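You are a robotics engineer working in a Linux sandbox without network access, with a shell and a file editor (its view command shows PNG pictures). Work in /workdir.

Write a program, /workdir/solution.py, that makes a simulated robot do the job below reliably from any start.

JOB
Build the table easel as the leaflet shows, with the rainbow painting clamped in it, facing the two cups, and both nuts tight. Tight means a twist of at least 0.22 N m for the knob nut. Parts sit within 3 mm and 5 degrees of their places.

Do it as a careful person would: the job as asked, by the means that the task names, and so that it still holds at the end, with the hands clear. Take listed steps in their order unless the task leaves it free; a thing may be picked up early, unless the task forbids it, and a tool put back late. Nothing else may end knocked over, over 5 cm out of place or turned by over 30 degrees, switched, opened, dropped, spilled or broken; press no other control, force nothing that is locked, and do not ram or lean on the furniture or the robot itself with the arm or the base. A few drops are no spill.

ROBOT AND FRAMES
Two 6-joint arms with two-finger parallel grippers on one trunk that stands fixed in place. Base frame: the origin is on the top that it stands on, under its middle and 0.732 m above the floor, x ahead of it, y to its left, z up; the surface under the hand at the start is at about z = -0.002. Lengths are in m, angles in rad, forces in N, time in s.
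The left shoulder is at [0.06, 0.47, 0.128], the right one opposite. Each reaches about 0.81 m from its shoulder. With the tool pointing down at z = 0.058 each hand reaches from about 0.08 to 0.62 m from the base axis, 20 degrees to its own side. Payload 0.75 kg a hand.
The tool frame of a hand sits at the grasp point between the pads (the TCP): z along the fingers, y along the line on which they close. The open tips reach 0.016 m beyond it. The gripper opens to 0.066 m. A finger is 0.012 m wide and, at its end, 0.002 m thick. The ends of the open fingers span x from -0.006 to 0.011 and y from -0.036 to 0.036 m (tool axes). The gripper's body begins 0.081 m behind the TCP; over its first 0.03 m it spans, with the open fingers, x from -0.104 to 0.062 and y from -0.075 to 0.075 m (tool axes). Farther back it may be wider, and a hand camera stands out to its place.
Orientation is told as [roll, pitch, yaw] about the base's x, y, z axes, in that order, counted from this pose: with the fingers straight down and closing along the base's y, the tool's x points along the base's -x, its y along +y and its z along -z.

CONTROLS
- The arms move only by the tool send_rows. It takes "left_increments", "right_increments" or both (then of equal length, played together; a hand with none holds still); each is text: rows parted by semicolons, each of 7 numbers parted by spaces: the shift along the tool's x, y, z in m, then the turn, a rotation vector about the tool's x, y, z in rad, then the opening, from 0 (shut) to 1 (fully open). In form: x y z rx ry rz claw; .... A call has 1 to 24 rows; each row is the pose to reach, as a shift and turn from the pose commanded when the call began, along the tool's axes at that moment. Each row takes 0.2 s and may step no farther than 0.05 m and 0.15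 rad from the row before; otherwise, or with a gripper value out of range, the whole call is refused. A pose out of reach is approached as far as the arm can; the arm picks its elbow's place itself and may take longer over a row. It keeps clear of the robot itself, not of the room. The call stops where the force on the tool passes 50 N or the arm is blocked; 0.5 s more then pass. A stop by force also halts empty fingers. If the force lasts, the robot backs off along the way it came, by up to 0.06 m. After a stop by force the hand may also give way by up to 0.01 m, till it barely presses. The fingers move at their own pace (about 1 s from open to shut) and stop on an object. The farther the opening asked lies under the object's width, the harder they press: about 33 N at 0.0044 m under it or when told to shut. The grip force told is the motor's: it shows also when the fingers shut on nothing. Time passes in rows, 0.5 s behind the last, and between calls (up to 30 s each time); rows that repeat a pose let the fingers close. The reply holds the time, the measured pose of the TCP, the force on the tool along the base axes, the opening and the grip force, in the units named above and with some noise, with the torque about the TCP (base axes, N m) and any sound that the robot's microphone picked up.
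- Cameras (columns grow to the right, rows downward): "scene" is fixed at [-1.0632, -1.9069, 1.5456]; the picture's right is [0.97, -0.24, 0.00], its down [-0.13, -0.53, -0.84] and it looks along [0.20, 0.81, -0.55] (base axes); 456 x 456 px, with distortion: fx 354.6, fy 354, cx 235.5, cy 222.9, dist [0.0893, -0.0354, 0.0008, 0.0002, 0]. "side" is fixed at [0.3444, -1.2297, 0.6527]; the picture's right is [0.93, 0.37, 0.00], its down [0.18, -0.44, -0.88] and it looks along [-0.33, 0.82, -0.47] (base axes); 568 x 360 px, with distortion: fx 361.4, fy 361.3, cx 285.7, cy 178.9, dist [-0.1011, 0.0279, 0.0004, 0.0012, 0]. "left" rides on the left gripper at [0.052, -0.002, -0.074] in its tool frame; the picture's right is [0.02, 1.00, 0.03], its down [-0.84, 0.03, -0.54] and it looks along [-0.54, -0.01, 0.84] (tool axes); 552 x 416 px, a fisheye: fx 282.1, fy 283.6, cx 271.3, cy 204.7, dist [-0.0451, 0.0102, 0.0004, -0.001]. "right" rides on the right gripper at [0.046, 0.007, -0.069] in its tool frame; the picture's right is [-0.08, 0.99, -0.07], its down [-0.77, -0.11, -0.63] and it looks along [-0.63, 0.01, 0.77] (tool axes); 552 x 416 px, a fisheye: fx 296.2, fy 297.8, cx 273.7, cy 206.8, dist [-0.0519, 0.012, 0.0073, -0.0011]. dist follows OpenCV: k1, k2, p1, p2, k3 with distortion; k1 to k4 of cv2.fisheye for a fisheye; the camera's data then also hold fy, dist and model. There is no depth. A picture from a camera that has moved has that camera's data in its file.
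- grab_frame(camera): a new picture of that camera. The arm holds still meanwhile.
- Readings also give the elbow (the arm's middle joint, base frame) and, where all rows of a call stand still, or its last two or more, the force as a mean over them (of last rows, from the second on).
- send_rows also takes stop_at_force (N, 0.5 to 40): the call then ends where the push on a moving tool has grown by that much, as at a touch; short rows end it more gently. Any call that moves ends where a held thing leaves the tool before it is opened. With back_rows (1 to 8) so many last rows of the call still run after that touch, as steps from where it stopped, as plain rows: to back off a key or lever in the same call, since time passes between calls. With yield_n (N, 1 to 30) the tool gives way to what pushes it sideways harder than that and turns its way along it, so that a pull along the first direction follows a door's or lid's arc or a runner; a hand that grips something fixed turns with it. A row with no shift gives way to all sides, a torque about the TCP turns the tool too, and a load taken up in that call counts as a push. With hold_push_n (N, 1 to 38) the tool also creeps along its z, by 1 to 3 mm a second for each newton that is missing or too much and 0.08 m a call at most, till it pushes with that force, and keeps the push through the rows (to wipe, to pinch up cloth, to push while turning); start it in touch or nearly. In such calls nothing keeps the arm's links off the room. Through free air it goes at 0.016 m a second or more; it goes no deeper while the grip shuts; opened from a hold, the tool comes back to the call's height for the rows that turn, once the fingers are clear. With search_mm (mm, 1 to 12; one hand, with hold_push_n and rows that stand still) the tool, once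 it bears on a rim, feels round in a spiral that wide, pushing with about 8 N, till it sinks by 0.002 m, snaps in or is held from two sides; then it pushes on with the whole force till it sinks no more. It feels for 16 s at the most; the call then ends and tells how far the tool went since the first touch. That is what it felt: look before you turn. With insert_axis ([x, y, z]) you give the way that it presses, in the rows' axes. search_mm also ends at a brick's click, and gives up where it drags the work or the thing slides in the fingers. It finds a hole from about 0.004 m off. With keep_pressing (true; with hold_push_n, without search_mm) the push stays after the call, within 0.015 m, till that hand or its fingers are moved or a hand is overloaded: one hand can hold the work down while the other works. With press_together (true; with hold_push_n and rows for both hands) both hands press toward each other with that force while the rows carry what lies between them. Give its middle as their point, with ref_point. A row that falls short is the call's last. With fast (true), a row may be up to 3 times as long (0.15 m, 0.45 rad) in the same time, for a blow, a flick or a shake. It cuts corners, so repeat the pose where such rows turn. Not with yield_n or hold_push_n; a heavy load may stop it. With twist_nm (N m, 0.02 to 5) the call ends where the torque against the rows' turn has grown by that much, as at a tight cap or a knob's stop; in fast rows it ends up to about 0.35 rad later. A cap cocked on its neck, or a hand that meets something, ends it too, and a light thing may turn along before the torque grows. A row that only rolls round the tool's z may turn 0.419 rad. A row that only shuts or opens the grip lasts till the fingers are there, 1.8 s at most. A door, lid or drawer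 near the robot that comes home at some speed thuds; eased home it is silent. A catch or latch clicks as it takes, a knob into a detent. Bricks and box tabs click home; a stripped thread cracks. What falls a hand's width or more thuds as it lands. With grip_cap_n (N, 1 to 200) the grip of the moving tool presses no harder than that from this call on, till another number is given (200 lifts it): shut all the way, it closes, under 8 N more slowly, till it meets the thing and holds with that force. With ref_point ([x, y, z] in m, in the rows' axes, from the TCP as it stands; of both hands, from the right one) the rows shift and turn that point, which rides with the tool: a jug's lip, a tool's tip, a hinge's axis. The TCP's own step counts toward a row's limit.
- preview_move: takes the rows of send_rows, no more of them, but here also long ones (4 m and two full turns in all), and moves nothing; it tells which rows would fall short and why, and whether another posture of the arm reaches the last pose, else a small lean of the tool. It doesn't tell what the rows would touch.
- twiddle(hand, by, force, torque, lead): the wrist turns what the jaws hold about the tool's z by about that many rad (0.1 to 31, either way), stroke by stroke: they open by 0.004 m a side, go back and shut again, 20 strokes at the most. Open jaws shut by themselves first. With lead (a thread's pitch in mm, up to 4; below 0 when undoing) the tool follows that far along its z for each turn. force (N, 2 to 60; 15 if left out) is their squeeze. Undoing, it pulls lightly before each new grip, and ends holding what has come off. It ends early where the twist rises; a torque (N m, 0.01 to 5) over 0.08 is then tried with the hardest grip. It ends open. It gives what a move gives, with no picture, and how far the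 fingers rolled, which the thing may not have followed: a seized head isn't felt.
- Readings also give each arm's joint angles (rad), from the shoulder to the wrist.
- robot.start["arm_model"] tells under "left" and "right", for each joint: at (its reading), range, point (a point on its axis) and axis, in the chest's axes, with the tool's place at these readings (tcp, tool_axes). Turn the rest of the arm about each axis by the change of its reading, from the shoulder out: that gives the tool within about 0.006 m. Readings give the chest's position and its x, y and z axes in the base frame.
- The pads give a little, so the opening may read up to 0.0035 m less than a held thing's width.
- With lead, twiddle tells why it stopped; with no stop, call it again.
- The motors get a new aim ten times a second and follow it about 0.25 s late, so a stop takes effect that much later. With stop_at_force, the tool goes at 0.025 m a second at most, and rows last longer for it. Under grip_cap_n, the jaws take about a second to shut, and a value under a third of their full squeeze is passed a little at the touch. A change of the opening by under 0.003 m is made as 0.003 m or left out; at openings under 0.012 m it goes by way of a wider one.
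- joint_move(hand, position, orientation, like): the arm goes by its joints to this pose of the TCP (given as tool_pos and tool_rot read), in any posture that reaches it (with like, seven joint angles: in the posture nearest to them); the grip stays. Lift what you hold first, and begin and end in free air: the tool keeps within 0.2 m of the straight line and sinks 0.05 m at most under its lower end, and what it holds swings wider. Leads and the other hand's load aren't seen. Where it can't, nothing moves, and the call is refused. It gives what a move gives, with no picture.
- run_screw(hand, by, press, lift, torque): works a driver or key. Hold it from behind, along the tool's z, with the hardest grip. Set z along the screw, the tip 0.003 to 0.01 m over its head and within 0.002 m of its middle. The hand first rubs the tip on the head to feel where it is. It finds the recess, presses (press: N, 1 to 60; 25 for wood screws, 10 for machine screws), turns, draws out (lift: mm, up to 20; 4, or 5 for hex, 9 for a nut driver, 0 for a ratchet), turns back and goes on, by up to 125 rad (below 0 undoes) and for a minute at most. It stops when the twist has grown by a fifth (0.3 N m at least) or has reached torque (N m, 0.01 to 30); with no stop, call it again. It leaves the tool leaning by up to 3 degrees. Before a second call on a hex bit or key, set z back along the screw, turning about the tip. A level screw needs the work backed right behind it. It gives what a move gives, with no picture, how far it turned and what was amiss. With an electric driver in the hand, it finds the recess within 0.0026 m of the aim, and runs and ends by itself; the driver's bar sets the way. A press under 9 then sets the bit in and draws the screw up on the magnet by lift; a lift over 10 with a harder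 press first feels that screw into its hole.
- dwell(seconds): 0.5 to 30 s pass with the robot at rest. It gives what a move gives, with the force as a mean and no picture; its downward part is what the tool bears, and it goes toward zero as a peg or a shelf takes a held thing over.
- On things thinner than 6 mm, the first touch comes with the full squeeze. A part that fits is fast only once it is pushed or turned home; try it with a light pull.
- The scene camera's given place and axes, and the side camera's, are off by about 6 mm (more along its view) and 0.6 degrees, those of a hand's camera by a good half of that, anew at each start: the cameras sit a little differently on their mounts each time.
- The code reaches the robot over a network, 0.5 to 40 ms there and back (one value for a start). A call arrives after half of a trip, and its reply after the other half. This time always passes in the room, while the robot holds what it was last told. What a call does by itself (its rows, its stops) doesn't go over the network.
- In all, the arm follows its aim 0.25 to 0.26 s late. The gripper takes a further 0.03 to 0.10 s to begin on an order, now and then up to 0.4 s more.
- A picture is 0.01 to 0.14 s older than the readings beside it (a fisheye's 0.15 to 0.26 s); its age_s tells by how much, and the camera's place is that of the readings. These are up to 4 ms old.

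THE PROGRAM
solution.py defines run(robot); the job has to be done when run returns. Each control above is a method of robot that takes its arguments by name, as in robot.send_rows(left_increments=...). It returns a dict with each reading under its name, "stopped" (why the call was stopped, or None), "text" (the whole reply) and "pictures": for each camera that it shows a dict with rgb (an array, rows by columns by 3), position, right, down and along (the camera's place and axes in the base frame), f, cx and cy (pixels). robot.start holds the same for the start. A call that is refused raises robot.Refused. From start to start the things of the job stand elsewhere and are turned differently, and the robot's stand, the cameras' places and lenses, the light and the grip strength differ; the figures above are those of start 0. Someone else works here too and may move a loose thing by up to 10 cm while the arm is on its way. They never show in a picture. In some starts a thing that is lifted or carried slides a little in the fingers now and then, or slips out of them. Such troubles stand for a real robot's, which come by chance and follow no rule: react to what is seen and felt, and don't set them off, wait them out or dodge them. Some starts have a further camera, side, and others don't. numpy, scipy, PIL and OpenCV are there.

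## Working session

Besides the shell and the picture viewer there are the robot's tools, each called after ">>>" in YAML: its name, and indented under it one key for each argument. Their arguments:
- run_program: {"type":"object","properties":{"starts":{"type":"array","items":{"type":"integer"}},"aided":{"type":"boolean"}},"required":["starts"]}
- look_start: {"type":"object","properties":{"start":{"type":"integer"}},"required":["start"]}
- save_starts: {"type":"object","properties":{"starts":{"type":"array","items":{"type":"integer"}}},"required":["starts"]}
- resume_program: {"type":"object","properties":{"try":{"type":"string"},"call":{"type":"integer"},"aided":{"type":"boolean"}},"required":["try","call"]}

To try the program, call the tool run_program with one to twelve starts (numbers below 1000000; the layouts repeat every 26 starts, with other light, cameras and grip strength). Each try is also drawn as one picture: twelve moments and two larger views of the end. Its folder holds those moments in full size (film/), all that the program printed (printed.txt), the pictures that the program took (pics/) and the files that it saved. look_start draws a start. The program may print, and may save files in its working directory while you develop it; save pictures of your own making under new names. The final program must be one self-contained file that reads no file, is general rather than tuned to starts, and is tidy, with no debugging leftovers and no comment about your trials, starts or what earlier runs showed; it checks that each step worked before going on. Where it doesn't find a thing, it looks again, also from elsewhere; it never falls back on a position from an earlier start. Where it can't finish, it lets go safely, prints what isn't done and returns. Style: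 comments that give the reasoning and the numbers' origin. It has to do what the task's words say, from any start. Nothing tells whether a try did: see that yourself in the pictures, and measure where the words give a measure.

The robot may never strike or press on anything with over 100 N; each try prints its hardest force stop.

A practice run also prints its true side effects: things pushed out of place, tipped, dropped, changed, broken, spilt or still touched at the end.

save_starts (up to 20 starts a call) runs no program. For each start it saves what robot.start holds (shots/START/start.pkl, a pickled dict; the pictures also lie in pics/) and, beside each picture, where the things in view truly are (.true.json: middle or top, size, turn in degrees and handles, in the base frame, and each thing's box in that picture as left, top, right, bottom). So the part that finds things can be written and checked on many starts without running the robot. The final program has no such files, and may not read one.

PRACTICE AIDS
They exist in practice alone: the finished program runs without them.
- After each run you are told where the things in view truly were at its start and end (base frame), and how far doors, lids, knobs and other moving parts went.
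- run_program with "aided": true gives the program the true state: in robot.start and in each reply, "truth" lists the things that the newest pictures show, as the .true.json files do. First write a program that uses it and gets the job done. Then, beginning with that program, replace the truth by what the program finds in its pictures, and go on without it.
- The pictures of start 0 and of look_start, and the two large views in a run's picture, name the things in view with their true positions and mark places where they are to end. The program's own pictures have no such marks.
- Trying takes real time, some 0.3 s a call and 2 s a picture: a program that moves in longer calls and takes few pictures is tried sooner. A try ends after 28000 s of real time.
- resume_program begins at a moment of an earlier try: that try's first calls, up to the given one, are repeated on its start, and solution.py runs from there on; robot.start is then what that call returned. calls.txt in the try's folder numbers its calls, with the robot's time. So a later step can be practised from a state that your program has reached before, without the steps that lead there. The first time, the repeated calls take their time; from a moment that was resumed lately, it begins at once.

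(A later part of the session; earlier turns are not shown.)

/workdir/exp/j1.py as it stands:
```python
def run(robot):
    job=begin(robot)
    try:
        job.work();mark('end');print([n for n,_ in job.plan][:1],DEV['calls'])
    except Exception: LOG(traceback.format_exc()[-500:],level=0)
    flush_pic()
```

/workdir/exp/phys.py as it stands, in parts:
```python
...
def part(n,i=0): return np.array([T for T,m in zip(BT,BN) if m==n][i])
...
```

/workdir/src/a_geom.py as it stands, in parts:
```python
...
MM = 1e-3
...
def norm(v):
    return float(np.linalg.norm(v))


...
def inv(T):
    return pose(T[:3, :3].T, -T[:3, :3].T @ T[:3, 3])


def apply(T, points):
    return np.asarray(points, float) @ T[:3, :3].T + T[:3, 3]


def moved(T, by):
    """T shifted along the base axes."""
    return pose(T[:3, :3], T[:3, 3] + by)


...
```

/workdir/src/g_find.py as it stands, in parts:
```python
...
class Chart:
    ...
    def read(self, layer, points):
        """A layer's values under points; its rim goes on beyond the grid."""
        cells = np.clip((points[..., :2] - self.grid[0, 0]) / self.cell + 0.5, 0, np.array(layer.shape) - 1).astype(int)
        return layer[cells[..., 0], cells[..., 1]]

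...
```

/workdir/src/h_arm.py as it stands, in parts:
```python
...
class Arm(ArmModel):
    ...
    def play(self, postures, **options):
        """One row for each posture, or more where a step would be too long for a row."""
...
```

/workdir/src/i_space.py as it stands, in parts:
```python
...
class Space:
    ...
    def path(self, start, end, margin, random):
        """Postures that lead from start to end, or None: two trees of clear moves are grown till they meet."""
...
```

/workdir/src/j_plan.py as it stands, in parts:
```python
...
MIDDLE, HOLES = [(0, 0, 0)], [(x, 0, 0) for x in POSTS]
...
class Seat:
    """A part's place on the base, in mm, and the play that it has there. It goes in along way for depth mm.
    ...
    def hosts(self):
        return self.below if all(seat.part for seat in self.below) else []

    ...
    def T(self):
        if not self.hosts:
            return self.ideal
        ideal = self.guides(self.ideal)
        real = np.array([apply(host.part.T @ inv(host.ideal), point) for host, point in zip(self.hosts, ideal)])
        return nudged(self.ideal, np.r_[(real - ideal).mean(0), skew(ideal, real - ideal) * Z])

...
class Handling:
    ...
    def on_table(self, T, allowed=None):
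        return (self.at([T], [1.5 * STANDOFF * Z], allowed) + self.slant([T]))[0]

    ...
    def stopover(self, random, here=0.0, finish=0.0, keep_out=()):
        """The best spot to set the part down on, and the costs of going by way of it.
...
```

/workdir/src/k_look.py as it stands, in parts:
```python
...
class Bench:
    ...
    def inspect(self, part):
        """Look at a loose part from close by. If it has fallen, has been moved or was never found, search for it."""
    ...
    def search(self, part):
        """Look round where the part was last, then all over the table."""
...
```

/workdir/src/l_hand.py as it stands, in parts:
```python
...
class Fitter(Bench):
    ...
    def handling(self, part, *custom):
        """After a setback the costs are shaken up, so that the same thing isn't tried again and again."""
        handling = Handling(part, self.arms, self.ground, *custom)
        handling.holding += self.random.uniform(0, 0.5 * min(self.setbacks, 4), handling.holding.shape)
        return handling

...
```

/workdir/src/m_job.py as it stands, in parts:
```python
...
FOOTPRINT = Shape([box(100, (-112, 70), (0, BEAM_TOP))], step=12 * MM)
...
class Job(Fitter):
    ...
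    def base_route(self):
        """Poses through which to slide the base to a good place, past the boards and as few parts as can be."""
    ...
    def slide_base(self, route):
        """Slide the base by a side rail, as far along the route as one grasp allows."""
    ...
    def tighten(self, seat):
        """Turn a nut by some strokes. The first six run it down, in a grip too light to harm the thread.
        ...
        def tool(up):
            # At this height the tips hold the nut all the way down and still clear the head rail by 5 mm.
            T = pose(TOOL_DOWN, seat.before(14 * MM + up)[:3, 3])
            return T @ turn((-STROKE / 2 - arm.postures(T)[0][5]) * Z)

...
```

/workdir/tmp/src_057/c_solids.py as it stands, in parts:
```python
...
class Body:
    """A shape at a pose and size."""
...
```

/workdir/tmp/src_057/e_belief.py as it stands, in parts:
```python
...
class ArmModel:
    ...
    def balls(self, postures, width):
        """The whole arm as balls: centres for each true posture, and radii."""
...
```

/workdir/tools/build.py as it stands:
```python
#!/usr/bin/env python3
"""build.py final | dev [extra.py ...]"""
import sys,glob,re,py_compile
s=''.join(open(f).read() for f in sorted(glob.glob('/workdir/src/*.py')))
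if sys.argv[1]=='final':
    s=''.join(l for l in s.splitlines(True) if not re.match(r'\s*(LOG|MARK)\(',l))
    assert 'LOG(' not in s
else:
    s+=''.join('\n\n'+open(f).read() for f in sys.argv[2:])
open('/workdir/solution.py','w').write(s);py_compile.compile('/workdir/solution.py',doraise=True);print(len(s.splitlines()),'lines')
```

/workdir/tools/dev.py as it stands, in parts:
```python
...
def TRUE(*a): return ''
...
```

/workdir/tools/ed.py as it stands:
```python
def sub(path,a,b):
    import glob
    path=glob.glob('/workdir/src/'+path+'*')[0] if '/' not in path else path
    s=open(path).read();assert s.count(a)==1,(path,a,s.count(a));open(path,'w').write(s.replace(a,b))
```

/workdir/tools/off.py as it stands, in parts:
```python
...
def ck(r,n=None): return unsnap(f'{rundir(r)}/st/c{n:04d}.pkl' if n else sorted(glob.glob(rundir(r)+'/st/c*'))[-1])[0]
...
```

>>> run_program:
  starts: [158,159,163,165,167,170,171]
  aided: true

```text
start 158: the program ran to its end; ended at 2871 s after 3083 calls; force stops 0; side effects: none; picture: runs/060_start158/film.png
truly, at the start (base frame, m): easel base middle [0.37, 0.01, 0.013], turned -99.0 degrees; upright middle [0.286, 0.28, 0.021], turned -78.0 degrees; upright middle [0.354, 0.302, 0.018], turned -79.0 degrees; ledge peg middle [0.582, -0.314, 0.01], turned 61.0 degrees; ledge peg middle [0.648, -0.35, 0.01], turned 61.0 degrees; foot rail middle [0.166, 0.189, 0.003], turned -82.0 degrees; ledge middle [0.071, -0.221, 0.011], turned -91.0 degrees; rainbow painting middle [0.463, 0.281, 0.056], turned -94.0 degrees; clamp bar middle [0.418, -0.214, 0.008], turned -94.0 degrees; head rail middle [0.248, -0.511, 0.001], turned 6.0 degrees; steel cup middle [0.16, -0.038, 0.01], turned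 -85.0 degrees; steel cup middle [0.316, -0.337, 0.01], turned 66.0 degrees; knob nut middle [0.213, 0.014, 0.002], turned -127.0 degrees; clamp rest middle [0.43, -0.2, 0.0], turned -95.0 degrees; leaflet middle [0.625, -0.004, 0.117], turned -88.0 degrees; upright board middle [0.319, 0.296, 0.003], turned -79.0 degrees
truly, at the end (base frame, m): easel base middle [0.25, -0.018, 0.013], turned -90.0 degrees; upright middle [0.271, -0.082, 0.132], turned -90.0 degrees; upright middle [0.27, 0.046, 0.132], turned -89.0 degrees; ledge peg middle [0.271, 0.059, 0.073], turned 177.0 degrees; ledge peg middle [0.272, -0.095, 0.073], turned 7.0 degrees; foot rail middle [0.272, -0.018, 0.04], turned -89.0 degrees; ledge middle [0.258, -0.018, 0.097], turned -90.0 degrees; rainbow painting middle [0.25, -0.018, 0.147], turned -90.0 degrees; clamp bar middle [0.256, -0.018, 0.202], turned -90.0 degrees; head rail middle [0.27, -0.018, 0.241], turned -90.0 degrees; steel cup middle [0.192, 0.023, 0.016], turned 112.0 degrees; steel cup middle [0.192, -0.059, 0.016], turned -121.0 degrees; knob nut middle [0.269, 0.046, 0.254], turned -51.0 degrees; knob nut middle [0.27, -0.082, 0.254], turned -46.0 degrees; corner block middle [0.328, 0.665, 0.011], turned -135.0 degrees; corner block middle [0.201, 0.65, 0.011], turned -85.0 degrees
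Setback (fit the foot rail): the foot rail slipped out of the left hand.
Setback (fit the ledge): the ledge slipped out of the right hand.
[] 3083

start 159: the program ran to its end; ended at 2655 s after 1533 calls; force stops 0; side effects: none; picture: runs/060_start159/film.png
truly, at the start (base frame, m): easel base middle [0.276, 0.017, 0.01], turned 73.0 degrees; upright middle [0.293, 0.35, 0.018], turned -93.0 degrees; upright middle [0.343, 0.349, 0.018], turned -94.0 degrees; ledge peg middle [0.463, -0.375, 0.008], turned 166.0 degrees; ledge peg middle [0.387, -0.357, 0.008], turned 166.0 degrees; foot rail middle [0.041, -0.143, 0.0], turned 159.0 degrees; ledge middle [0.203, 0.31, 0.008], turned -86.0 degrees; rainbow painting middle [0.424, 0.254, 0.053], turned 85.0 degrees; clamp bar middle [0.358, -0.219, 0.006], turned -105.0 degrees; head rail middle [0.365, -0.464, -0.002], turned -173.0 degrees; steel cup middle [0.002, -0.281, 0.007], turned -87.0 degrees; steel cup middle [0.132, -0.276, 0.007], turned 122.0 degrees; knob nut middle [0.066, 0.328, -0.001], turned 11.0 degrees; knob nut middle [0.063, 0.157, -0.001], turned 139.0 degrees; slotted block middle [0.424, 0.254, 0.002], turned -95.0 degrees; leaflet middle [0.545, -0.085, 0.116], turned -100.0 degrees
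truly, at the end (base frame, m): easel base middle [0.254, 0.0, 0.01], turned 87.0 degrees; upright middle [0.237, 0.065, 0.129], turned -93.0 degrees; upright middle [0.23, -0.062, 0.129], turned -93.0 degrees; ledge peg middle [0.237, 0.078, 0.07], turned 177.0 degrees; foot rail middle [0.232, 0.002, 0.037], turned 87.0 degrees; ledge middle [0.247, 0.001, 0.094], turned 87.0 degrees; rainbow painting middle [0.254, -0.001, 0.144], turned 87.0 degrees; clamp bar middle [0.248, 0.001, 0.199], turned 87.0 degrees; head rail middle [0.235, 0.002, 0.237], turned 87.0 degrees; steel cup middle [0.311, -0.043, 0.013], turned 151.0 degrees; steel cup middle [0.314, 0.038, 0.013], turned 31.0 degrees; knob nut middle [0.238, 0.065, 0.25], turned -13.0 degrees; top block middle [0.222, -0.633, 0.001], turned -118.0 degrees; top roller middle [0.363, -0.734, 0.014], turned 42.0 degrees; drive roller middle [0.328, -0.779, 0.014], turned 53.0 degrees; roller board middle [0.341, -0.751, -0.003], turned -51.0 degrees
[] 1533

start 163: the program ran to its end; ended at 345 s after 104 calls; force stops 0; side effects: none; picture: runs/060_start163/film.png
truly, at the start (base frame, m): easel base middle [0.382, 0.087, 0.013], turned -103.0 degrees; upright middle [0.4, 0.36, 0.022], turned 171.0 degrees; upright middle [0.454, 0.375, 0.021], turned 88.0 degrees; ledge peg middle [0.238, 0.432, 0.011], turned -175.0 degrees; ledge peg middle [0.214, 0.346, 0.011], turned 6.0 degrees; foot rail middle [0.296, -0.198, 0.003], turned 40.0 degrees; ledge middle [0.077, -0.284, 0.011], turned 157.0 degrees; rainbow painting middle [0.619, 0.255, 0.043], turned -89.0 degrees; clamp bar middle [0.2, -0.111, 0.002], turned 88.0 degrees; head rail middle [0.535, -0.294, 0.001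], turned -7.0 degrees; steel cup middle [0.363, -0.374, 0.01], turned 75.0 degrees; steel cup middle [0.489, -0.45, 0.01], turned -3.0 degrees; knob nut middle [0.143, 0.222, 0.002], turned -169.0 degrees; knob nut middle [0.144, 0.177, 0.002], turned -112.0 degrees; clamp rest middle [0.426, -0.183, 0.002], turned -114.0 degrees; leaflet middle [0.631, -0.043, 0.119], turned -97.0 degrees
truly, at the end (base frame, m): easel base middle [0.382, 0.087, 0.013], turned -103.0 degrees; upright middle [0.4, 0.36, 0.022], turned 171.0 degrees; upright middle [0.454, 0.375, 0.021], turned 88.0 degrees; ledge peg middle [0.238, 0.432, 0.011], turned -175.0 degrees; ledge peg middle [0.214, 0.346, 0.011], turned 6.0 degrees; foot rail middle [0.296, -0.198, 0.003], turned 40.0 degrees; ledge middle [0.077, -0.284, 0.011], turned 157.0 degrees; rainbow painting middle [0.619, 0.255, 0.043], turned -89.0 degrees; clamp bar middle [0.2, -0.111, 0.002], turned 88.0 degrees; head rail middle [0.535, -0.294, 0.001], turned -7.0 degrees; steel cup middle [0.363, -0.374, 0.01], turned 75.0 degrees; steel cup middle [0.489, -0.45, 0.01], turned -3.0 degrees; knob nut middle [0.143, 0.222, 0.002], turned -169.0 degrees; knob nut middle [0.144, 0.177, 0.002], turned -112.0 degrees; clamp rest middle [0.426, -0.183, 0.002], turned -114.0 degrees; corner block middle [0.316, 0.743, 0.012], turned -107.0 degrees
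Setback (bring the base within reach): no hand has a way to handle the clamp bar.
Setback (bring the base within reach): no hand has a way to handle the clamp bar.
Setback (bring the base within reach): no hand has a way to handle the clamp bar.
Setback (bring the base within reach): no hand has a way to handle the clamp bar.
Setback (bring the base within reach): no hand has a way to handle the clamp bar.
Setback (bring the base within reach): no hand has a way to handle the clamp bar.
Setback (bring the base within reach): no hand has a way to handle the clamp bar.
Setback (bring the base within reach): no hand has a way to handle the clamp bar.
['bring the base within reach'] 104

start 165: the program ran to its end; ended at 2832 s after 1915 calls; force stops 0; side effects: none; picture: runs/060_start165/film.png
truly, at the start (base frame, m): easel base middle [0.289, 0.021, 0.012], turned 108.0 degrees; upright middle [0.324, 0.325, 0.019], turned -36.0 degrees; upright middle [0.359, 0.308, 0.019], turned 49.0 degrees; ledge peg middle [0.197, -0.338, 0.009], turned -144.0 degrees; ledge peg middle [0.153, -0.273, 0.009], turned -32.0 degrees; foot rail middle [0.245, 0.292, 0.001], turned -88.0 degrees; ledge middle [0.305, -0.208, 0.01], turned -84.0 degrees; rainbow painting middle [0.446, 0.331, 0.053], turned 97.0 degrees; clamp bar middle [0.455, -0.233, 0.007], turned -99.0 degrees; head rail middle [0.485, -0.417, -0.001], turned -42.0 degrees; steel cup middle [0.339, -0.351, 0.009], turned -36.0 degrees; steel cup middle [0.322, -0.551, 0.009], turned -60.0 degrees; knob nut middle [0.08, 0.213, 0.0], turned 28.0 degrees; clamp rest middle [0.464, -0.213, -0.001], turned -85.0 degrees; peg board middle [0.153, -0.272, -0.002], turned 124.0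 degrees; leaflet middle [0.615, -0.01, 0.132], turned -85.0 degrees
truly, at the end (base frame, m): easel base middle [0.249, 0.001, 0.012], turned 90.0 degrees; upright middle [0.228, 0.064, 0.128], turned -90.0 degrees; upright middle [0.229, -0.062, 0.128], turned -90.0 degrees; ledge peg middle [0.228, -0.075, 0.07], turned -2.0 degrees; ledge peg middle [0.228, 0.077, 0.07], turned 180.0 degrees; foot rail middle [0.227, 0.001, 0.038], turned 90.0 degrees; ledge middle [0.241, 0.001, 0.094], turned 90.0 degrees; rainbow painting middle [0.249, 0.0, 0.143], turned 90.0 degrees; clamp bar middle [0.243, 0.001, 0.197], turned 90.0 degrees; head rail middle [0.231, 0.001, 0.235], turned -90.0 degrees; steel cup middle [0.306, 0.042, 0.015], turned -66.0 degrees; steel cup middle [0.306, -0.039, 0.015], turned -89.0 degrees; knob nut middle [0.23, -0.062, 0.248], turned -175.0 degrees; top block middle [0.333, -0.614, 0.003], turned -74.0 degrees; corner block middle [0.315, 0.687, 0.01], turned -75.0 degrees; corner block middle [0.243, 0.713, 0.01], turned -78.0 degrees
[] 1915

start 167: the program ran to its end; ended at 3296 s after 2312 calls; force stops 0; side effects: none; picture: runs/060_start167/film.png
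truly, at the start (base frame, m): easel base middle [0.379, 0.199, 0.011], turned -152.0 degrees; upright middle [0.338, 0.485, 0.016], turned -95.0 degrees; upright middle [0.393, 0.474, 0.017], turned -95.0 degrees; ledge peg middle [0.217, 0.254, 0.009], turned -18.0 degrees; ledge peg middle [0.193, 0.179, 0.009], turned 162.0 degrees; foot rail middle [0.325, -0.198, 0.001], turned -104.0 degrees; ledge middle [0.253, 0.492, 0.009], turned -80.0 degrees; rainbow painting middle [0.496, 0.487, 0.043], turned -114.0 degrees; clamp bar middle [0.205, -0.039, 0.0], turned 36.0 degrees; head rail middle [0.118, -0.232, -0.001], turned -78.0 degrees; steel cup middle [0.216, -0.174, 0.008], turned 150.0 degrees; steel cup middle [0.409, -0.343, 0.008], turned 133.0 degrees; knob nut middle [0.228, 0.336, 0.0], turned 90.0 degrees; knob nut middle [0.179, 0.366, 0.0], turned 70.0 degrees; top roller middle [0.41, -0.531, 0.016], turned -2.0 degrees; drive roller middle [0.348, -0.541, 0.015], turned -2.0 degrees
truly, at the end (base frame, m): easel base middle [0.229, -0.03, 0.011], turned -87.0 degrees; upright middle [0.246, 0.031, 0.122], turned -87.0 degrees; upright middle [0.252, -0.089, 0.122], turned -87.0 degrees; ledge peg middle [0.246, 0.043, 0.066], turned 20.0 degrees; ledge peg middle [0.253, -0.101, 0.066], turned -179.0 degrees; foot rail middle [0.249, -0.029, 0.036], turned 93.0 degrees; ledge middle [0.237, -0.03, 0.089], turned -87.0 degrees; rainbow painting middle [0.23, -0.03, 0.136], turned -87.0 degrees; clamp bar middle [0.236, -0.03, 0.187], turned -87.0 degrees; head rail middle [0.249, -0.03, 0.223], turned 93.0 degrees; steel cup middle [0.172, 0.006, 0.014], turned -1.0 degrees; steel cup middle [0.176, -0.071, 0.014], turned -73.0 degrees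; knob nut middle [0.245, 0.031, 0.235], turned -16.0 degrees; drive roller middle [0.348, -0.541, 0.015], turned -2.0 degrees; spacer block middle [0.249, -0.536, 0.008], turned -92.0 degrees; brass saddle middle [0.242, -0.606, 0.008], turned -88.0 degrees
Setback (fit the foot rail): the foot rail is no longer where it was.
[] 2312

start 170: the program ran to its end; ended at 2977 s after 2068 calls; force stops 0; side effects: none; picture: runs/060_start170/film.png
truly, at the start (base frame, m): easel base middle [0.394, -0.031, 0.013], turned -99.0 degrees; upright middle [0.348, 0.301, 0.021], turned -5.0 degrees; upright middle [0.404, 0.278, 0.021], turned -19.0 degrees; ledge peg middle [0.238, 0.298, 0.012], turned 1.0 degrees; ledge peg middle [0.24, 0.208, 0.012], turned -179.0 degrees; foot rail middle [0.399, -0.411, 0.004], turned 169.0 degrees; ledge middle [0.309, -0.245, 0.011], turned -90.0 degrees; rainbow painting middle [0.518, 0.248, 0.053], turned -107.0 degrees; clamp bar middle [0.391, -0.244, 0.009], turned -93.0 degrees; head rail middle [0.173, 0.008, 0.002], turned -68.0 degrees; steel cup middle [0.207, -0.404, 0.01], turned 162.0 degrees; steel cup middle [0.305, -0.489, 0.01], turned -30.0 degrees; knob nut middle [0.482, 0.388, 0.003], turned 137.0 degrees; knob nut middle [0.15, 0.31, 0.003], turned 88.0 degrees; clamp rest middle [0.415, -0.277, 0.002], turned -88.0 degrees; leaflet middle [0.618, -0.06, 0.137], turned -88.0 degrees
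truly, at the end (base frame, m): easel base middle [0.248, -0.008, 0.013], turned -93.0 degrees; upright middle [0.264, -0.068, 0.124], turned -93.0 degrees; upright middle [0.27, 0.051, 0.124], turned -93.0 degrees; ledge peg middle [0.272, 0.063, 0.068], turned 5.0 degrees; foot rail middle [0.268, -0.009, 0.038], turned 87.0 degrees; ledge middle [0.255, -0.008, 0.091], turned -93.0 degrees; rainbow painting middle [0.248, -0.008, 0.138], turned -93.0 degrees; clamp bar middle [0.254, -0.008, 0.189], turned -93.0 degrees; head rail middle [0.265, -0.009, 0.224], turned -93.0 degrees; steel cup middle [0.196, 0.034, 0.016], turned -83.0 degrees; steel cup middle [0.193, -0.043, 0.016], turned 61.0 degrees; knob nut middle [0.269, 0.051, 0.237], turned -7.0 degrees; knob nut middle [0.263, -0.068, 0.237], turned -53.0 degrees; corner block middle [0.246, 0.67, 0.011], turned -138.0 degrees; corner block middle [0.314, 0.68, 0.011], turned -100.0 degrees; top block middle [0.266, -0.693, 0.005], turned -110.0 degrees
[] 2068

start 171: the program ran to its end; ended at 2704 s after 1565 calls; force stops 0; side effects: none; picture: runs/060_start171/film.png
truly, at the start (base frame, m): easel base middle [0.232, -0.012, 0.011], turned -86.0 degrees; upright middle [0.328, 0.26, 0.017], turned -161.0 degrees; upright middle [0.379, 0.249, 0.017], turned 179.0 degrees; ledge peg middle [0.171, 0.324, 0.008], turned 170.0 degrees; ledge peg middle [0.157, 0.239, 0.008], turned 171.0 degrees; foot rail middle [0.311, -0.581, 0.0], turned 174.0 degrees; ledge middle [0.258, -0.302, 0.009], turned -110.0 degrees; rainbow painting middle [0.463, 0.213, 0.053], turned 91.0 degrees; clamp bar middle [0.086, -0.277, -0.001], turned 133.0 degrees; head rail middle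 [0.323, -0.488, -0.002], turned 2.0 degrees; steel cup middle [0.288, -0.41, 0.008], turned -148.0 degrees; steel cup middle [0.458, -0.406, 0.008], turned -179.0 degrees; knob nut middle [0.265, 0.408, -0.001], turned -72.0 degrees; knob nut middle [0.452, 0.06, -0.001], turned -14.0 degrees; clamp rest middle [0.381, -0.27, -0.002], turned -96.0 degrees; upright board middle [0.344, 0.254, -0.001], turned -91.0 degrees
truly, at the end (base frame, m): easel base middle [0.23, -0.023, 0.011], turned -90.0 degrees; upright middle [0.25, 0.041, 0.131], turned -89.0 degrees; upright middle [0.251, -0.088, 0.131], turned -89.0 degrees; ledge peg middle [0.251, 0.054, 0.071], turned 1.0 degrees; ledge peg middle [0.252, -0.101, 0.071], turned -180.0 degrees; foot rail middle [0.251, -0.023, 0.038], turned 90.0 degrees; ledge middle [0.237, -0.023, 0.095], turned -90.0 degrees; rainbow painting middle [0.229, -0.024, 0.146], turned -90.0 degrees; clamp bar middle [0.235, -0.023, 0.202], turned -90.0 degrees; head rail middle [0.248, -0.024, 0.24], turned -89.0 degrees; steel cup middle [0.171, -0.065, 0.014], turned 61.0 degrees; steel cup middle [0.17, 0.017, 0.014], turned 69.0 degrees; knob nut middle [0.248, 0.041, 0.254], turned -39.0 degrees; knob nut middle [0.249, -0.087, 0.254], turned 1.0 degrees; corner block middle [0.283, 0.614, 0.007], turned -104.0 degrees; corner block middle [0.349, 0.647, 0.007], turned -93.0 degrees
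[] 1565
```

```bash
cd /workdir; tools/fin 060; tools/lq 060_start163 0 110 | cut -c1-220 | head -50; ls runs/060_start163/st | grep c0; grep -h "press painting" runs/060*/log.txt
```

```text
060_start158: nut [-0.2 -1.7  0.9] t1 (est 0.96 0.12 1.05); nut [ 0.2 -2.7  0.9] t1 (est 1.2 0.18 0.51); head rail [ 0.  -1.7  1.3] t1 (est 0.85 0.36 0.79); clamp bar [ 0.  -2.3  0.6] t2 (est 0.61 0.21 0.91); upright [ 0.2 -1.7 -0. ] t1 (est 0.04 0.03 0.37)
060_start159: nut [ 0.2 -2.3  1. ] t1 (est 0.85 0.11 0.4); nut [ 0.7 -1.9  1. ] t1 (est 0.6 0.42 0.04); head rail [ 1.  -2.6  1.4] t1 (est 0.5 0.62 0.46); clamp bar [ 0.7 -2.2  1.5] t2 (est 0.8 0.42 1.27); peg [ 0.5 -0.6  1.3] t1 (est 0.13 0.09 2.04)
060_start163: 
060_start165: nut [ 0.1 -2.3  0.5] t1 (est 0.95 1.44 0.97); nut [-0.1 -2.3  0.5] t1 (est 0.48 0.08 0.83); head rail [-0.  -3.3  0.7] t1 (est 0.67 0.1 0.61); clamp bar [-0.  -2.1  0.3] t2 (est 0.91 0.08 1.57); painting [-1.  -1.  -0.9] t2 (est -0.06 1.1 2.06)
060_start167: peg [-0.1  0.5 -0. ] t3 (est 0.4 0.32 2.81)
060_start170: cup [-0.6  1.6  0.1] t0 (est -0.43 0.37 2.44); nut [-0.4 -2.   1.3] t1 (est 0.47 0.19 0.16); nut [-0.5 -2.3  1.3] t1 (est 0.5 0.3 0.69); head rail [ 0.1 -3.1  0.8] t1 (est 0.9 0.69 0.79); clamp bar [-0.3 -1.7  1.3] t2 (est 0.45 0.41 0.74); upright [-0.6 -1.3  0.6] t1 (est 0.04 0.05 0.49)
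060_start171: nut [-0.4 -2.1  0.6] t1 (est 0.4 0.51 1.3); nut [ 1.1 -1.8  0.6] t1 (est 0.82 0.34 0.44); head rail [ 1.3 -3.   0.1] t1 (est 0.68 0.79 0.47); clamp bar [ 0.1 -2.4  0.8] t2 (est 0.36 0.33 1.08); painting [ 1.  -1.1 -0.9] t2 (est 0.16 1.64 1.72); upright [ 0.8 -1.9 -0.2] t1 (est 0.03 0.14 0.38)
 40 leaflet [0.68] [ 0.53 -0.04 -1.62 0.95]
 40 leaflet [0.31] [ 0.44 -0.73 -1.58 1.1 ]
 60 route [ 0.4 0.08 -1.8 ] [ 0.37 0.06 -1.78 0.34 0.05 -1.65 0.26 0. -1.58] [1.6] [ 0. 15.69 0. 0. 0. 0. 0. 0. 0. 0. 0. 0. 0. 0. ]
 62 TROUBLE no hand has a way to handle the clamp bar
 65 route [ 0.4 0.08 -1.8 ] [ 0.36 0.06 -1.75 0.29 0.02 -1.66 0.26 0. -1.58] [1.6] [ 0. 16.6 0. 0. 0. 0. 0. 0. 0. 0. 0. 0. 0. 0. ]
 68 TROUBLE no hand has a way to handle the clamp bar
 71 route [ 0.4 0.08 -1.8 ] [ 0.38 0.07 -1.7 0.29 0.02 -1.59 0.26 0. -1.58] [1.6] [ 0. 16.68 0. 0. 0. 0. 0. 0. 0. 0. 0. 0. 0. 0. ]
 74 TROUBLE no hand has a way to handle the clamp bar
 77 route [ 0.4 0.08 -1.81] [ 0.38 0.07 -1.75 0.32 0.04 -1.71 0.26 0. -1.58] [1.6] [ 0. 16.48 0. 0. 0. 0. 0. 0. 0. 0. 0. 0. 0. 0. ]
 80 TROUBLE no hand has a way to handle the clamp bar
 83 route [ 0.4 0.08 -1.8 ] [ 0.33 0.04 -1.77 0.29 0.02 -1.72 0.26 0. -1.58] [1.6] [ 0. 16.65 0. 0. 0. 0. 0. 0. 0. 0. 0. 0. 0. 0. ]
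 86 TROUBLE no hand has a way to handle the clamp bar
 89 route [ 0.4 0.08 -1.81] [ 0.38 0.07 -1.74 0.33 0.04 -1.62 0.26 0. -1.58] [1.6] [ 0. 16.7 0. 0. 0. 0. 0. 0. 0. 0. 0. 0. 0. 0. ]
 92 TROUBLE no hand has a way to handle the clamp bar
 95 route [ 0.4 0.08 -1.81] [ 0.38 0.07 -1.78 0.32 0.03 -1.7 0.26 0. -1.58] [1.6] [ 0. 16.67 0. 0. 0. 0. 0. 0. 0. 0. 0. 0. 0. 0. ]
 98 TROUBLE no hand has a way to handle the clamp bar
 101 route [ 0.4 0.08 -1.8 ] [ 0.38 0.07 -1.75 0.31 0.03 -1.65 0.26 0. -1.58] [1.6] [ 0. 16.72 0. 0. 0. 0. 0. 0. 0. 0. 0. 0. 0. 0. ]
 104 TROUBLE no hand has a way to handle the clamp bar
c0000.pkl
c0060.pkl
c0062.pkl
c0068.pkl
c0074.pkl
c0080.pkl
c0086.pkl
c0092.pkl
c0098.pkl
c0104.pkl
```

```bash
cd /workdir && cat tools/why_grasp.py; cat tools/mo.py | head -30
```

```text
"""why_grasp.py RUN CALL PART : reach and nearest obstacles for each grasp of a loose part"""
from off import *
def explain(job,part,T=None):
    h=job.handling(part)
    for a,arm in enumerate(job.arms):
        for g in range(len(h.grasps)):
            if not np.isfinite(h.holding[a,g]): continue
            G=(part.T if T is None else T)@h.grasps[g];q,m=arm.postures(G)
            if m<-.05: continue
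            c,r=arm.balls(q,h.openings[g]);c=c[0];r=r.copy();r[28:]+=.003
            out=[('table',(c[:,2]-r).min(),(c[:,2]-r).argmin())]
            for b in h.spaces[a].bodies:
                d=b.distance(c)-r
                if b.shape is ARM_COLUMN: d=d[:-8]
                out.append(([k for k,v in globals().items() if v is b.shape][0],d.min(),d.argmin()))
            o=min(out,key=lambda o:o[1])
            if o[1]>-.03: print(a,g,(part.kind.pads[g][:3,3]*1e3).round(),'z',G[:3,2],'xz %.1f m %.2f room %.0f'%(G[2,0],m,arm.kin.elbow_room(G)*1e3),o[0],round(o[1]*1e3),o[2])
if __name__=='__main__':
    job=ck(sys.argv[1],int(sys.argv[2]));job.setbacks=0
    for part in job.parts:
        if part.name.startswith(sys.argv[3]) and not part.seat and part.known: print(part.T[:3].round(3));explain(job,part)
    print([(b.T[:3,3],heading(b.T[:3,0]),b.size) for b in job.belief.fixed if b.shape is LEAFLET])
"""mo.py RUN:pic[:part[:radius]] ... : overlays from several runs, cropped about a part if one is named"""
from off import *
def crop(run,n,name=None,r=80,size=450):
    p,job,tr=pic(run,int(n));p.locate();r=int(r)
    if not name: return overlay(p,job.belief,1.1,mask=False)
    part=max([q for q in job.parts if q.name.startswith(name)],key=lambda q:prominence(p,q.body)+.01/norm(q.body.middle-p.eye))
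    f=size/(2*r);p.sight;p.rgb=255*(p.rgb/255)**.75;im=cv2.resize(p.rgb.astype(np.uint8),None,fx=f,fy=f,interpolation=cv2.INTER_CUBIC)
    for t in job.belief.things:
        if t.known:
            for u in Outline(p,t.body,job.belief.bodies(but=[t])).pixels: cv2.circle(im,tuple(int(round((a*f+(f-1)/2)*16)) for a in u),14,(0,255,0),-1,cv2.LINE_AA,4)
    return cv2.getRectSubPix(im,(size,size),tuple(map(float,p.project(part.body.middle)*f)))
if __name__=='__main__':
    a=[x.split(':') for x in sys.argv[1:]];sheet([crop(*x) for x in a],min(4 if len(a[0])>2 else 3,len(a)),labels=[x[0][-2:]+':'+x[1] for x in a])
```

```bash
cd /workdir && tools/py tools/why_grasp.py 060_start163 68 clamp | cut -c1-150 | head -30; tools/lg 060_start163 40 68 | grep -i "clamp\|PIC" | cut -c1-200; python3 tools/off.py 060_start163 27,29 "f=1.1,cols=2"
```

```text
[[ 0.04 -0.98 -0.19  0.19]
 [ 1.    0.04  0.01 -0.11]
 [-0.   -0.19  0.98  0.  ]]
0 6 [  0. -13.  10.] z [ 0.19 -0.01 -0.98] xz 0.0 m 0.13 room 378 table 1 0
0 7 [  0. -13.  11.] z [ 0.17 -0.27 -0.95] xz 0.3 m 0.13 room 355 table 2 0
0 8 [  0. -13.  12.] z [ 0.14 -0.51 -0.85] xz 0.5 m 0.17 room 335 table 2 0
0 9 [  0. -13.  12.] z [ 0.1  -0.71 -0.69] xz 0.7 m -0.02 room 317 table 2 0
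0 19 [  0. -13.  10.] z [ 0.19 -0.01 -0.98] xz -0.0 m 0.08 room 385 table 1 15
0 20 [  0. -13.  11.] z [ 0.17 -0.27 -0.95] xz -0.3 m 0.38 room 363 table 1 15
0 21 [  0. -13.  12.] z [ 0.14 -0.51 -0.85] xz -0.5 m 0.19 room 342 table 1 15
0 22 [  0. -13.  12.] z [ 0.1  -0.71 -0.69] xz -0.7 m -0.01 room 323 table 1 15
0 23 [  0. -13.  11.] z [ 0.06 -0.87 -0.49] xz -0.9 m 0.11 room 308 table -1 57
0 24 [  0. -13.  10.] z [ 0.01 -0.97 -0.25] xz -0.9 m -0.04 room 300 table -25 57
0 33 [-22. -13.  11.] z [ 0.17 -0.27 -0.95] xz 0.3 m 0.13 room 375 table 2 0
0 34 [-22. -13.  12.] z [ 0.14 -0.51 -0.85] xz 0.5 m 0.20 room 354 table 2 0
0 35 [-22. -13.  12.] z [ 0.1  -0.71 -0.69] xz 0.7 m -0.00 room 337 table 2 0
0 46 [-22. -13.  11.] z [ 0.17 -0.27 -0.95] xz -0.3 m 0.29 room 383 table 1 15
0 47 [-22. -13.  12.] z [ 0.14 -0.51 -0.85] xz -0.5 m 0.21 room 361 table 1 15
0 48 [-22. -13.  12.] z [ 0.1  -0.71 -0.69] xz -0.7 m 0.01 room 342 table 1 15
0 58 [ 22. -13.  10.] z [ 0.19 -0.01 -0.98] xz 0.0 m 0.11 room 358 table 1 0
0 59 [ 22. -13.  11.] z [ 0.17 -0.27 -0.95] xz 0.3 m 0.13 room 336 table 1 0
0 60 [ 22. -13.  12.] z [ 0.14 -0.51 -0.85] xz 0.5 m 0.15 room 315 table 2 0
0 61 [ 22. -13.  12.] z [ 0.1  -0.71 -0.69] xz 0.7 m -0.02 room 298 table 2 0
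0 71 [ 22. -13.  10.] z [ 0.19 -0.01 -0.98] xz -0.0 m 0.23 room 366 table 1 15
0 72 [ 22. -13.  11.] z [ 0.17 -0.27 -0.95] xz -0.3 m 0.38 room 343 table 1 15
0 73 [ 22. -13.  12.] z [ 0.14 -0.51 -0.85] xz -0.5 m 0.16 room 322 table 1 15
0 74 [ 22. -13.  12.] z [ 0.1  -0.71 -0.69] xz -0.7 m -0.02 room 303 table 1 15
0 75 [ 22. -13.  11.] z [ 0.06 -0.87 -0.49] xz -0.9 m 0.08 room 289 table -1 57
0 85 [-42. -13.  11.] z [ 0.17 -0.27 -0.95] xz 0.3 m 0.13 room 393 table 2 0
0 86 [-42. -13.  12.] z [ 0.14 -0.51 -0.85] xz 0.5 m 0.19 room 372 table 2 0
  40 PIC 18 right
  43 PIC 19 left
  45 PIC 20 left
  47 PIC 21 left
  50 PIC 22 left
  53 PIC 23 right
  56 PIC 24 right
  58 PIC 25 right
  60 PIC 26 right
  62 PIC 27 right
  62 TROUBLE no hand has a way to handle the clamp bar
  65 PIC 28 left
  68 PIC 29 right
  68 TROUBLE no hand has a way to handle the clamp bar
```

View /workdir/tmp/a.png

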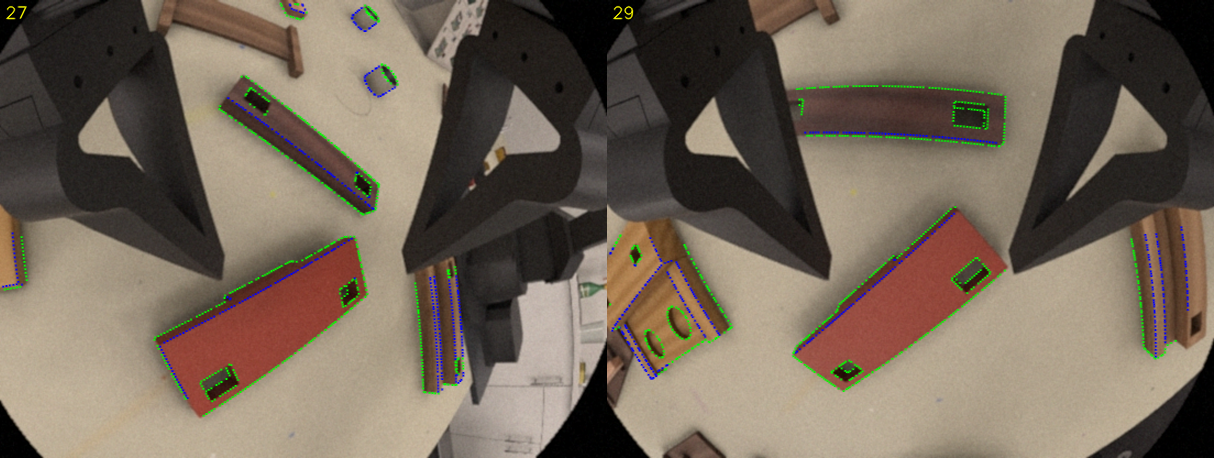

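```bash
cd /workdir && cat > tmp/t4.py <<'E'
from off import *
job=ck('060_start163',68);job.setbacks=0
print(job.belief.size)
route,way=job.base_route();part=way[0]
h=job.handling(part);here=h.on_table(part.T)+h.holding
print(np.isfinite(here).sum(1),here.min(1),part.T[2])
ko=[Body(FOOTPRINT, T, 1.3 * job.belief.size) for T in route[::2]]
poses,spots=h.spots(job.random,ko)
print(len(poses),np.isfinite(spots).any((1,2)).sum(),np.isfinite(spots+here).any((1,2)).sum(),poses[0][2])
ks=np.argsort((spots+here).min((1,2)))[:6]
for k in ks:
    c=h.on_table(poses[k],spots[k]);print(poses[k][:3,3],np.isfinite(c).sum(1),np.isfinite(c+here).sum(1))
s,c=h.stopover(job.random,here,keep_out=ko);print(s,c.min())
E
tools/py tmp/t4.py; grep -n "class Rest" -A32 src/g_find.py
```

```text
0.92499102453234
[29 31] [0.96 0.77] [-0.   -0.19  0.98  0.  ]
413 0 0 [ 0.   -0.2   0.98  0.  ]
[ 0.29 -0.47  0.  ] [0 0] [0 0]
[ 0.31 -0.45  0.  ] [0 0] [0 0]
[ 0.22 -0.36  0.  ] [0 0] [0 0]
[ 0.08 -0.13  0.  ] [0 0] [0 0]
[ 0.39 -0.44  0.  ] [0 0] [0 0]
[ 0.38 -0.5   0.  ] [0 0] [0 0]
[[-0.34  0.92  0.19  0.41]
 [-0.94 -0.33 -0.07 -0.49]
 [ 0.   -0.2   0.98  0.  ]
 [ 0.    0.    0.    1.  ]] inf
7:class Rest:
8-    """A way for a shape to lie: which of its axes is up, and the mm between it and the table.
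9-
10-    rough says how unsure that is (mm of height, degrees of tilt); turns is how often its outline
11-    repeats in a full turn (0: it is round).
12-    """
13-
14-    def __init__(self, shape, up=Z, lift=0, rough=(0.3, 0.3), turns=1):
15-        self.shape, self.rough, self.turns = shape, rough, turns
16-        self.R = frame(up, X if abs(up[0]) < 0.9 else Z).T
17-        self.lift = lift * MM - ((shape.corners - shape.middle) @ self.R[2]).min()
18-        # Its edges as seen from straight above: place, inward direction and material.
19-        tops = shape.faces @ self.R[2] > 0.05
20-        k = np.flatnonzero(tops.sum(1) == 1)
21-        inward = -unit(shape.faces[k, tops[k].argmin(1)] @ self.R.T * [1, 1, 0])
22-        to = shape.points[k] + 0.6 * MM * inward @ self.R - 99 * self.R[2]
23-        depth, stuff, _, _ = shape.cast(99 * self.R[2], unit(to))
24-        shown = abs(depth - np.linalg.norm(to, axis=1)) < 4 * MM
25-        points, inward = (shape.points[k][shown] - shape.middle) @ self.R.T, inward[shown]
26-        J = np.c_[inward[:, :2], np.cross(points, inward)[:, 2] / shape.radius]
27-        share = np.sqrt(np.einsum("ni,ij,nj->n", J, np.linalg.inv(J.T @ J + np.eye(3)), J))
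28-        k = np.searchsorted(np.cumsum(share) / share.sum(), (np.arange(48) + 0.5) / 48)
29-        self.points, self.stuff, self.ways = points[k], stuff[shown][k], np.arctan2(inward[k, 1], inward[k, 0])
30-
31-    def at(self, xy, yaw, size):
32-        R = rot(yaw * Z) @ self.R
33-        return pose(R, np.r_[xy, self.lift * size] - R @ self.shape.middle * size)
34-
35-    def put(self, thing, T, mm, degrees):
36-        doubt = (mm, mm, self.rough[0]), (self.rough[1], self.rough[1], degrees if self.turns else 0.1)
37-        thing.put(T, spread(*doubt, thing.level(T)))
38-
39-
```

```bash
cd /workdir && cat > tmp/t4.py <<'E'
from off import *
import re
for d in sorted(glob.glob('runs/059*')+glob.glob('runs/060*')):
    r=os.path.basename(d);L=open(d+'/log.txt').readlines()
    m=[l for l in L if 'MARK fit the nut' in l]
    if not m: continue
    o=[]
    for c in (int(m[0][2:6]),None):
        job=ck(r,c);s=job.steps['head rail'][0];D=inv(s.T)@s.part.T
        o.append((apply(D,np.array(HOLES)*MM)[:,1]*1e3).round(1))
    t=[float(re.search(r'TRUE \[(.*?)\]',l)[1].split()[1]) for l in L if 'look_at head' in l and 'TRUE' in l]
    print(r,*o,t)
E
tools/py tmp/t4.py
```

```text
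059_start134 [-1.3 -0.6] [-1.4 -1.3] [-3.1, -3.0]
059_start136 [ 0. -0.] [-0.6 -0.6] [-3.2, -3.3]
059_start138 [-0.1 -0.5] [ 0.7 -0.7] [-1.8, -1.8]
059_start142 [-0.1  0.1] [ 0.1 -0.2] [-1.6, -1.6]
059_start143 [-0.4 -0.2] [-1. -1.] [-3.7, -3.7]
059_start147 [0.4 0.8] [-0.9 -0.2] [-2.0, -2.0]
059_start150 [-0.6 -0.1] [-0.1  1. ] [-1.7, -1.7]
060_start158 [0.6 0.3] [ 0.6 -0.3] [-1.7, -1.7]
060_start159 [-0.  0.] [ 0.2 -0.1] [-1.6, -2.6]
060_start165 [-0.3 -0.7] [ 0.  -0.4] [-3.3, -3.3]
060_start167 [ 0.7 -0.1] [ 1.2 -0. ] [-1.3, -0.3]
060_start170 [-0.4 -0.1] [-1.2 -1.6] [-2.2, -3.1]
060_start171 [-0.  0.] [-0.3 -0.4] [-2.7, -3.0]
```

```bash
cd /workdir && cat > tmp/t5.py <<'E'
import glob,re,numpy as np,collections
D=collections.defaultdict(list)
for d in sorted(glob.glob('runs/05[589]*')+glob.glob('runs/060*')+glob.glob('runs/04[235]*')):
    try:t=open(d+'/log.txt').read()
    except: continue
    if 'MARK check the finished' not in t: continue
    row={}
    for m in re.finditer(r'look_at (\D+) [\d.]+ \[(.*?)\] TRUE \[(.*?)\] tilt (\w+)',t.split('MARK check the finished')[-1]):
        v=np.array(m[3].split(),float)
        if np.linalg.norm(v)<8: D[m[1]].append(v);row.setdefault(m[1],[]).append(v[1])
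    print(d[5:],{k[:4]:round(float(np.mean(v)),1) for k,v in row.items() if k in('nut','head rail','upright','foot rail','clamp bar')})
for k,v in D.items(): print(k,len(v),np.mean(v,0).round(2),np.std(v,0).round(2))
E
tools/py tmp/t5.py
```

```text
042_start11 {'nut': -3.1, 'head': -4.2, 'clam': -2.7, 'foot': -0.2, 'upri': -1.6}
042_start14 {'nut': -2.2, 'head': -3.1, 'clam': -2.7, 'foot': -0.1, 'upri': -1.1}
042_start6 {'nut': -3.2, 'head': -4.3, 'foot': -1.2, 'upri': -1.7}
042_start7 {'nut': -2.8, 'head': -3.2, 'clam': -2.3, 'foot': 0.7, 'upri': -0.8}
042_start9 {'nut': -2.8, 'head': -3.3, 'clam': -2.1, 'foot': -0.3, 'upri': -1.3}
043_start16 {'nut': -0.5, 'head': -1.7, 'clam': -0.9, 'foot': -0.7, 'upri': -0.1}
043_start18 {'nut': -0.9, 'head': -0.9, 'clam': -1.6, 'foot': 0.1, 'upri': -0.4}
043_start19 {'nut': -1.9, 'head': -1.9, 'clam': -2.4, 'foot': 0.1, 'upri': -0.9}
043_start21 {'nut': -2.4, 'head': -1.9, 'clam': -3.0, 'foot': 0.0, 'upri': -1.4}
043_start22 {'nut': -2.8, 'head': -2.7, 'clam': -3.3, 'foot': -0.7, 'upri': -1.8}
045_start119 {'nut': -1.5, 'head': -1.9, 'foot': -0.9, 'upri': -1.5}
045_start127 {'nut': -2.2, 'head': -3.8, 'clam': -2.9, 'foot': 0.3, 'upri': -1.2}
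045_start128 {'nut': -2.3, 'head': -2.8, 'clam': -2.5, 'foot': -0.8, 'upri': -1.3}
045_start129 {'nut': -1.9, 'head': -2.4, 'clam': -2.1, 'foot': -0.4, 'upri': -0.9}
055_start112 {'nut': -2.2, 'head': -3.1, 'clam': -2.2, 'foot': 0.1, 'upri': -0.6}
055_start114 {'nut': -2.6, 'head': -2.7, 'clam': -2.5, 'foot': -0.7, 'upri': -1.1}
055_start119 {'nut': -0.9, 'head': -2.0, 'clam': -1.4, 'foot': 0.0, 'upri': -0.4}
058_start130 {'nut': -2.3, 'head': -3.3, 'clam': -2.7, 'foot': -0.3, 'upri': -1.3}
058_start131 {'nut': -2.4, 'head': -3.4, 'clam': -1.8, 'foot': -0.4, 'upri': -0.9}
058_start135 {'nut': -1.0, 'head': -1.1, 'clam': -1.0, 'foot': -1.0, 'upri': -1.0}
058_start140 {'nut': -2.9, 'head': -3.2, 'clam': -3.5, 'foot': -0.3, 'upri': -1.9}
059_start134 {'nut': -2.0, 'head': -3.0, 'clam': -2.4, 'foot': 0.0, 'upri': -1.0}
059_start136 {'nut': -3.3, 'head': -3.3, 'clam': -3.5, 'foot': -0.3, 'upri': -1.8}
059_start138 {'nut': -1.9, 'head': -1.8, 'clam': -2.5, 'foot': 0.2, 'upri': -0.9}
059_start142 {'nut': -2.2, 'head': -1.6, 'clam': -2.5, 'foot': -0.7, 'upri': -1.1}
059_start143 {'nut': -2.2, 'head': -3.7, 'clam': -2.5, 'foot': 0.3, 'upri': -1.2}
059_start147 {'nut': -2.0, 'head': -2.0, 'clam': -2.0, 'foot': 0.0, 'upri': -0.5}
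059_start150 {'nut': -2.2, 'head': -1.7, 'clam': -1.9, 'foot': -0.7, 'upri': -1.2}
060_start158 {'nut': -2.2, 'head': -1.7, 'clam': -2.3, 'foot': 0.3, 'upri': -1.2}
060_start159 {'nut': -2.1, 'head': -2.6, 'clam': -2.2, 'foot': 0.4, 'upri': -1.1}
060_start165 {'nut': -2.3, 'head': -3.3, 'clam': -2.1, 'foot': 0.7, 'upri': -0.8}
060_start167 {'nut': -0.8, 'head': -0.3, 'clam': -0.7, 'foot': -0.2, 'upri': -0.2}
060_start170 {'nut': -2.1, 'head': -3.1, 'clam': -1.7, 'foot': -0.1, 'upri': -1.1}
060_start171 {'nut': -2.0, 'head': -3.0, 'clam': -2.4, 'foot': -0.9, 'upri': -1.4}
cup 68 [-0.11  0.19 -0.06] [0.71 0.69 0.26]
nut 69 [ 0.1  -2.12  0.71] [0.5  0.78 0.41]
head rail 34 [ 0.45 -2.59  0.77] [0.48 0.93 0.39]
clamp bar 32 [-0.06 -2.26  0.8 ] [0.49 0.66 0.47]
painting 42 [ 0.47 -1.17 -0.3 ] [1.11 0.7  0.41]
ledge 34 [ 0.   -0.71 -0.08] [0.37 0.49 0.44]
peg 72 [ 0.06 -0.35  0.36] [0.54 0.64 0.46]
foot rail 34 [ 0.14 -0.23 -0.05] [0.46 0.47 0.37]
upright 68 [ 0.1  -1.09 -0.06] [0.46 0.6  0.39]
```

```bash
cd /workdir && cat > tmp/e.py <<'E'
from ed import sub
sub('j_','''    narrows are the stages that it has to pass before it may be let go: how far in each one ends, and how far
    toward the easel's back to aim in it. hosts are the seats of the parts that its guides meet (without any,
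    that is the base). The uprights stand loosely and lean, and each seat goes along with its hosts.
''','''    narrows are the stages that it has to pass before it may be let go: how far in each one ends, and how far
    toward the easel's back to aim in it; aft is that aim for the rest of the way.
    hosts are the seats of the parts that its guides meet (without any, that is the base). The uprights stand
    loosely and lean, and each seat goes along with its hosts.
''')
sub('j_','''R=None, play=0.6, thread=0):''','''R=None, play=0.6, aft=0, thread=0):''')
sub('j_','''        self.part, self.checked = None, False
''','''        self.aft, self.part, self.checked = aft * MM, None, False
''')
sub('j_','''shelf * 2, play=(1.5, 1, 0.5))],
             [Seat(base, "clamp bar", (0, 0, clamp), tip - clamp, past_shoulders, uprights)],
             [Seat(base, "head rail", (0, 0, shoulder + 6), tip - shoulder, [(10, 0), (14, 2)], uprights)],
''','''shelf * 2, play=(1.5, 1, 0.5), aft=1)],
             # By now its load makes the frame lean forward, 2 mm at the top. These two make up for that with their play.
             [Seat(base, "clamp bar", (0, 0, clamp), tip - clamp, past_shoulders, uprights, aft=2)],
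             [Seat(base, "head rail", (0, 0, shoulder + 6), tip - shoulder, [(10, 0)], uprights, aft=2.5)],
''')
sub('l_','''tool(0, aside / 2)''','''tool(0, seat.aft)''')
sub('m_','''                    self.tighten(slack[0])
''','''                    self.tighten(slack[-1])      # the other nut would swing the head rail forward
''')
sub('j_','''((x, -13, 9.5), Y, 54, Z,''','''((x, -13, 10.2), Y, 54, Z,''')
sub('j_','''- balls[:, 3]).min(1) > 1.2 * MM
''','''- balls[:, 3]).min(1) > 0.5 * MM
''')
sub('m_','''            if in_the_way:
''','''            if in_the_way and self.setbacks < 3:
''')
sub('m_','''                self.slide_base(route)
        raise''','''                self.slide_base(route)
                for part in in_the_way:      # what couldn't be cleared away has been pushed along
                    self.inspect(part)
        raise''')
E
tools/py tmp/e.py; python3 tools/build.py dev tools/hooks.py exp/j1.py; cat tools/dev.py | head; cat > tmp/t4.py <<'E'
from off import *
job=ck('060_start163',68);job.setbacks=0
for size in (0.915,0.925,1.075):
  job.belief.__class__.size=size
  o=[]
  for part in job.parts[1:]:
    if part.name in [x[0] for x in o]: continue
    h=job.handling(part);poses,spots=h.spots(job.random)
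    ks=np.argsort(spots.min((1,2)))[:3]
    o.append((part.name,int(np.isfinite(spots).any((1,2)).sum()),[int(np.isfinite(h.on_table(moved(poses[k],dz*MM*Z),spots[k])).sum()) for k in ks[:1] for dz in (0,-.3,-.6)]))
  print(size,o)
E
tools/py tmp/t4.py
```

```text
2832 lines
import sys,glob,pickle,time;sys.path.insert(0,'/workdir/tools')
for _f in sorted(glob.glob('/workdir/src/*.py')): exec(compile(open(_f).read(),_f,'exec'))
VERB=0
def LOG(*a,level=1):
    if VERB: print(*a)
def MARK(*a): pass
def TRUE(*a): return ''
from sheet import sheet
from truth import truth
np.set_printoptions(precision=2,suppress=True,linewidth=220)
0.915 [('clamp bar', 500, [75, 36, 15]), ('ledge', 500, [133, 133, 133]), ('painting', 500, [96, 94, 93]), ('upright', 500, [33, 12, 12]), ('foot rail', 500, [132, 132, 114]), ('head rail', 500, [55, 55, 35]), ('nut', 500, [64, 64, 64]), ('cup', 500, [80, 80, 79]), ('peg', 500, [24, 23, 23])]
0.925 [('clamp bar', 500, [71, 28, 11]), ('ledge', 500, [134, 134, 134]), ('painting', 500, [96, 96, 93]), ('upright', 500, [53, 24, 12]), ('foot rail', 500, [125, 125, 107]), ('head rail', 500, [53, 53, 43]), ('nut', 500, [64, 64, 64]), ('cup', 500, [81, 81, 81]), ('peg', 500, [18, 18, 18])]
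1.075 [('clamp bar', 492, [138, 137, 134]), ('ledge', 430, [51, 51, 51]), ('painting', 500, [100, 100, 100]), ('upright', 491, [66, 66, 66]), ('foot rail', 500, [120, 120, 120]), ('head rail', 500, [53, 53, 53]), ('nut', 500, [67, 67, 67]), ('cup', 500, [85, 85, 85]), ('peg', 500, [19, 19, 19])]
```

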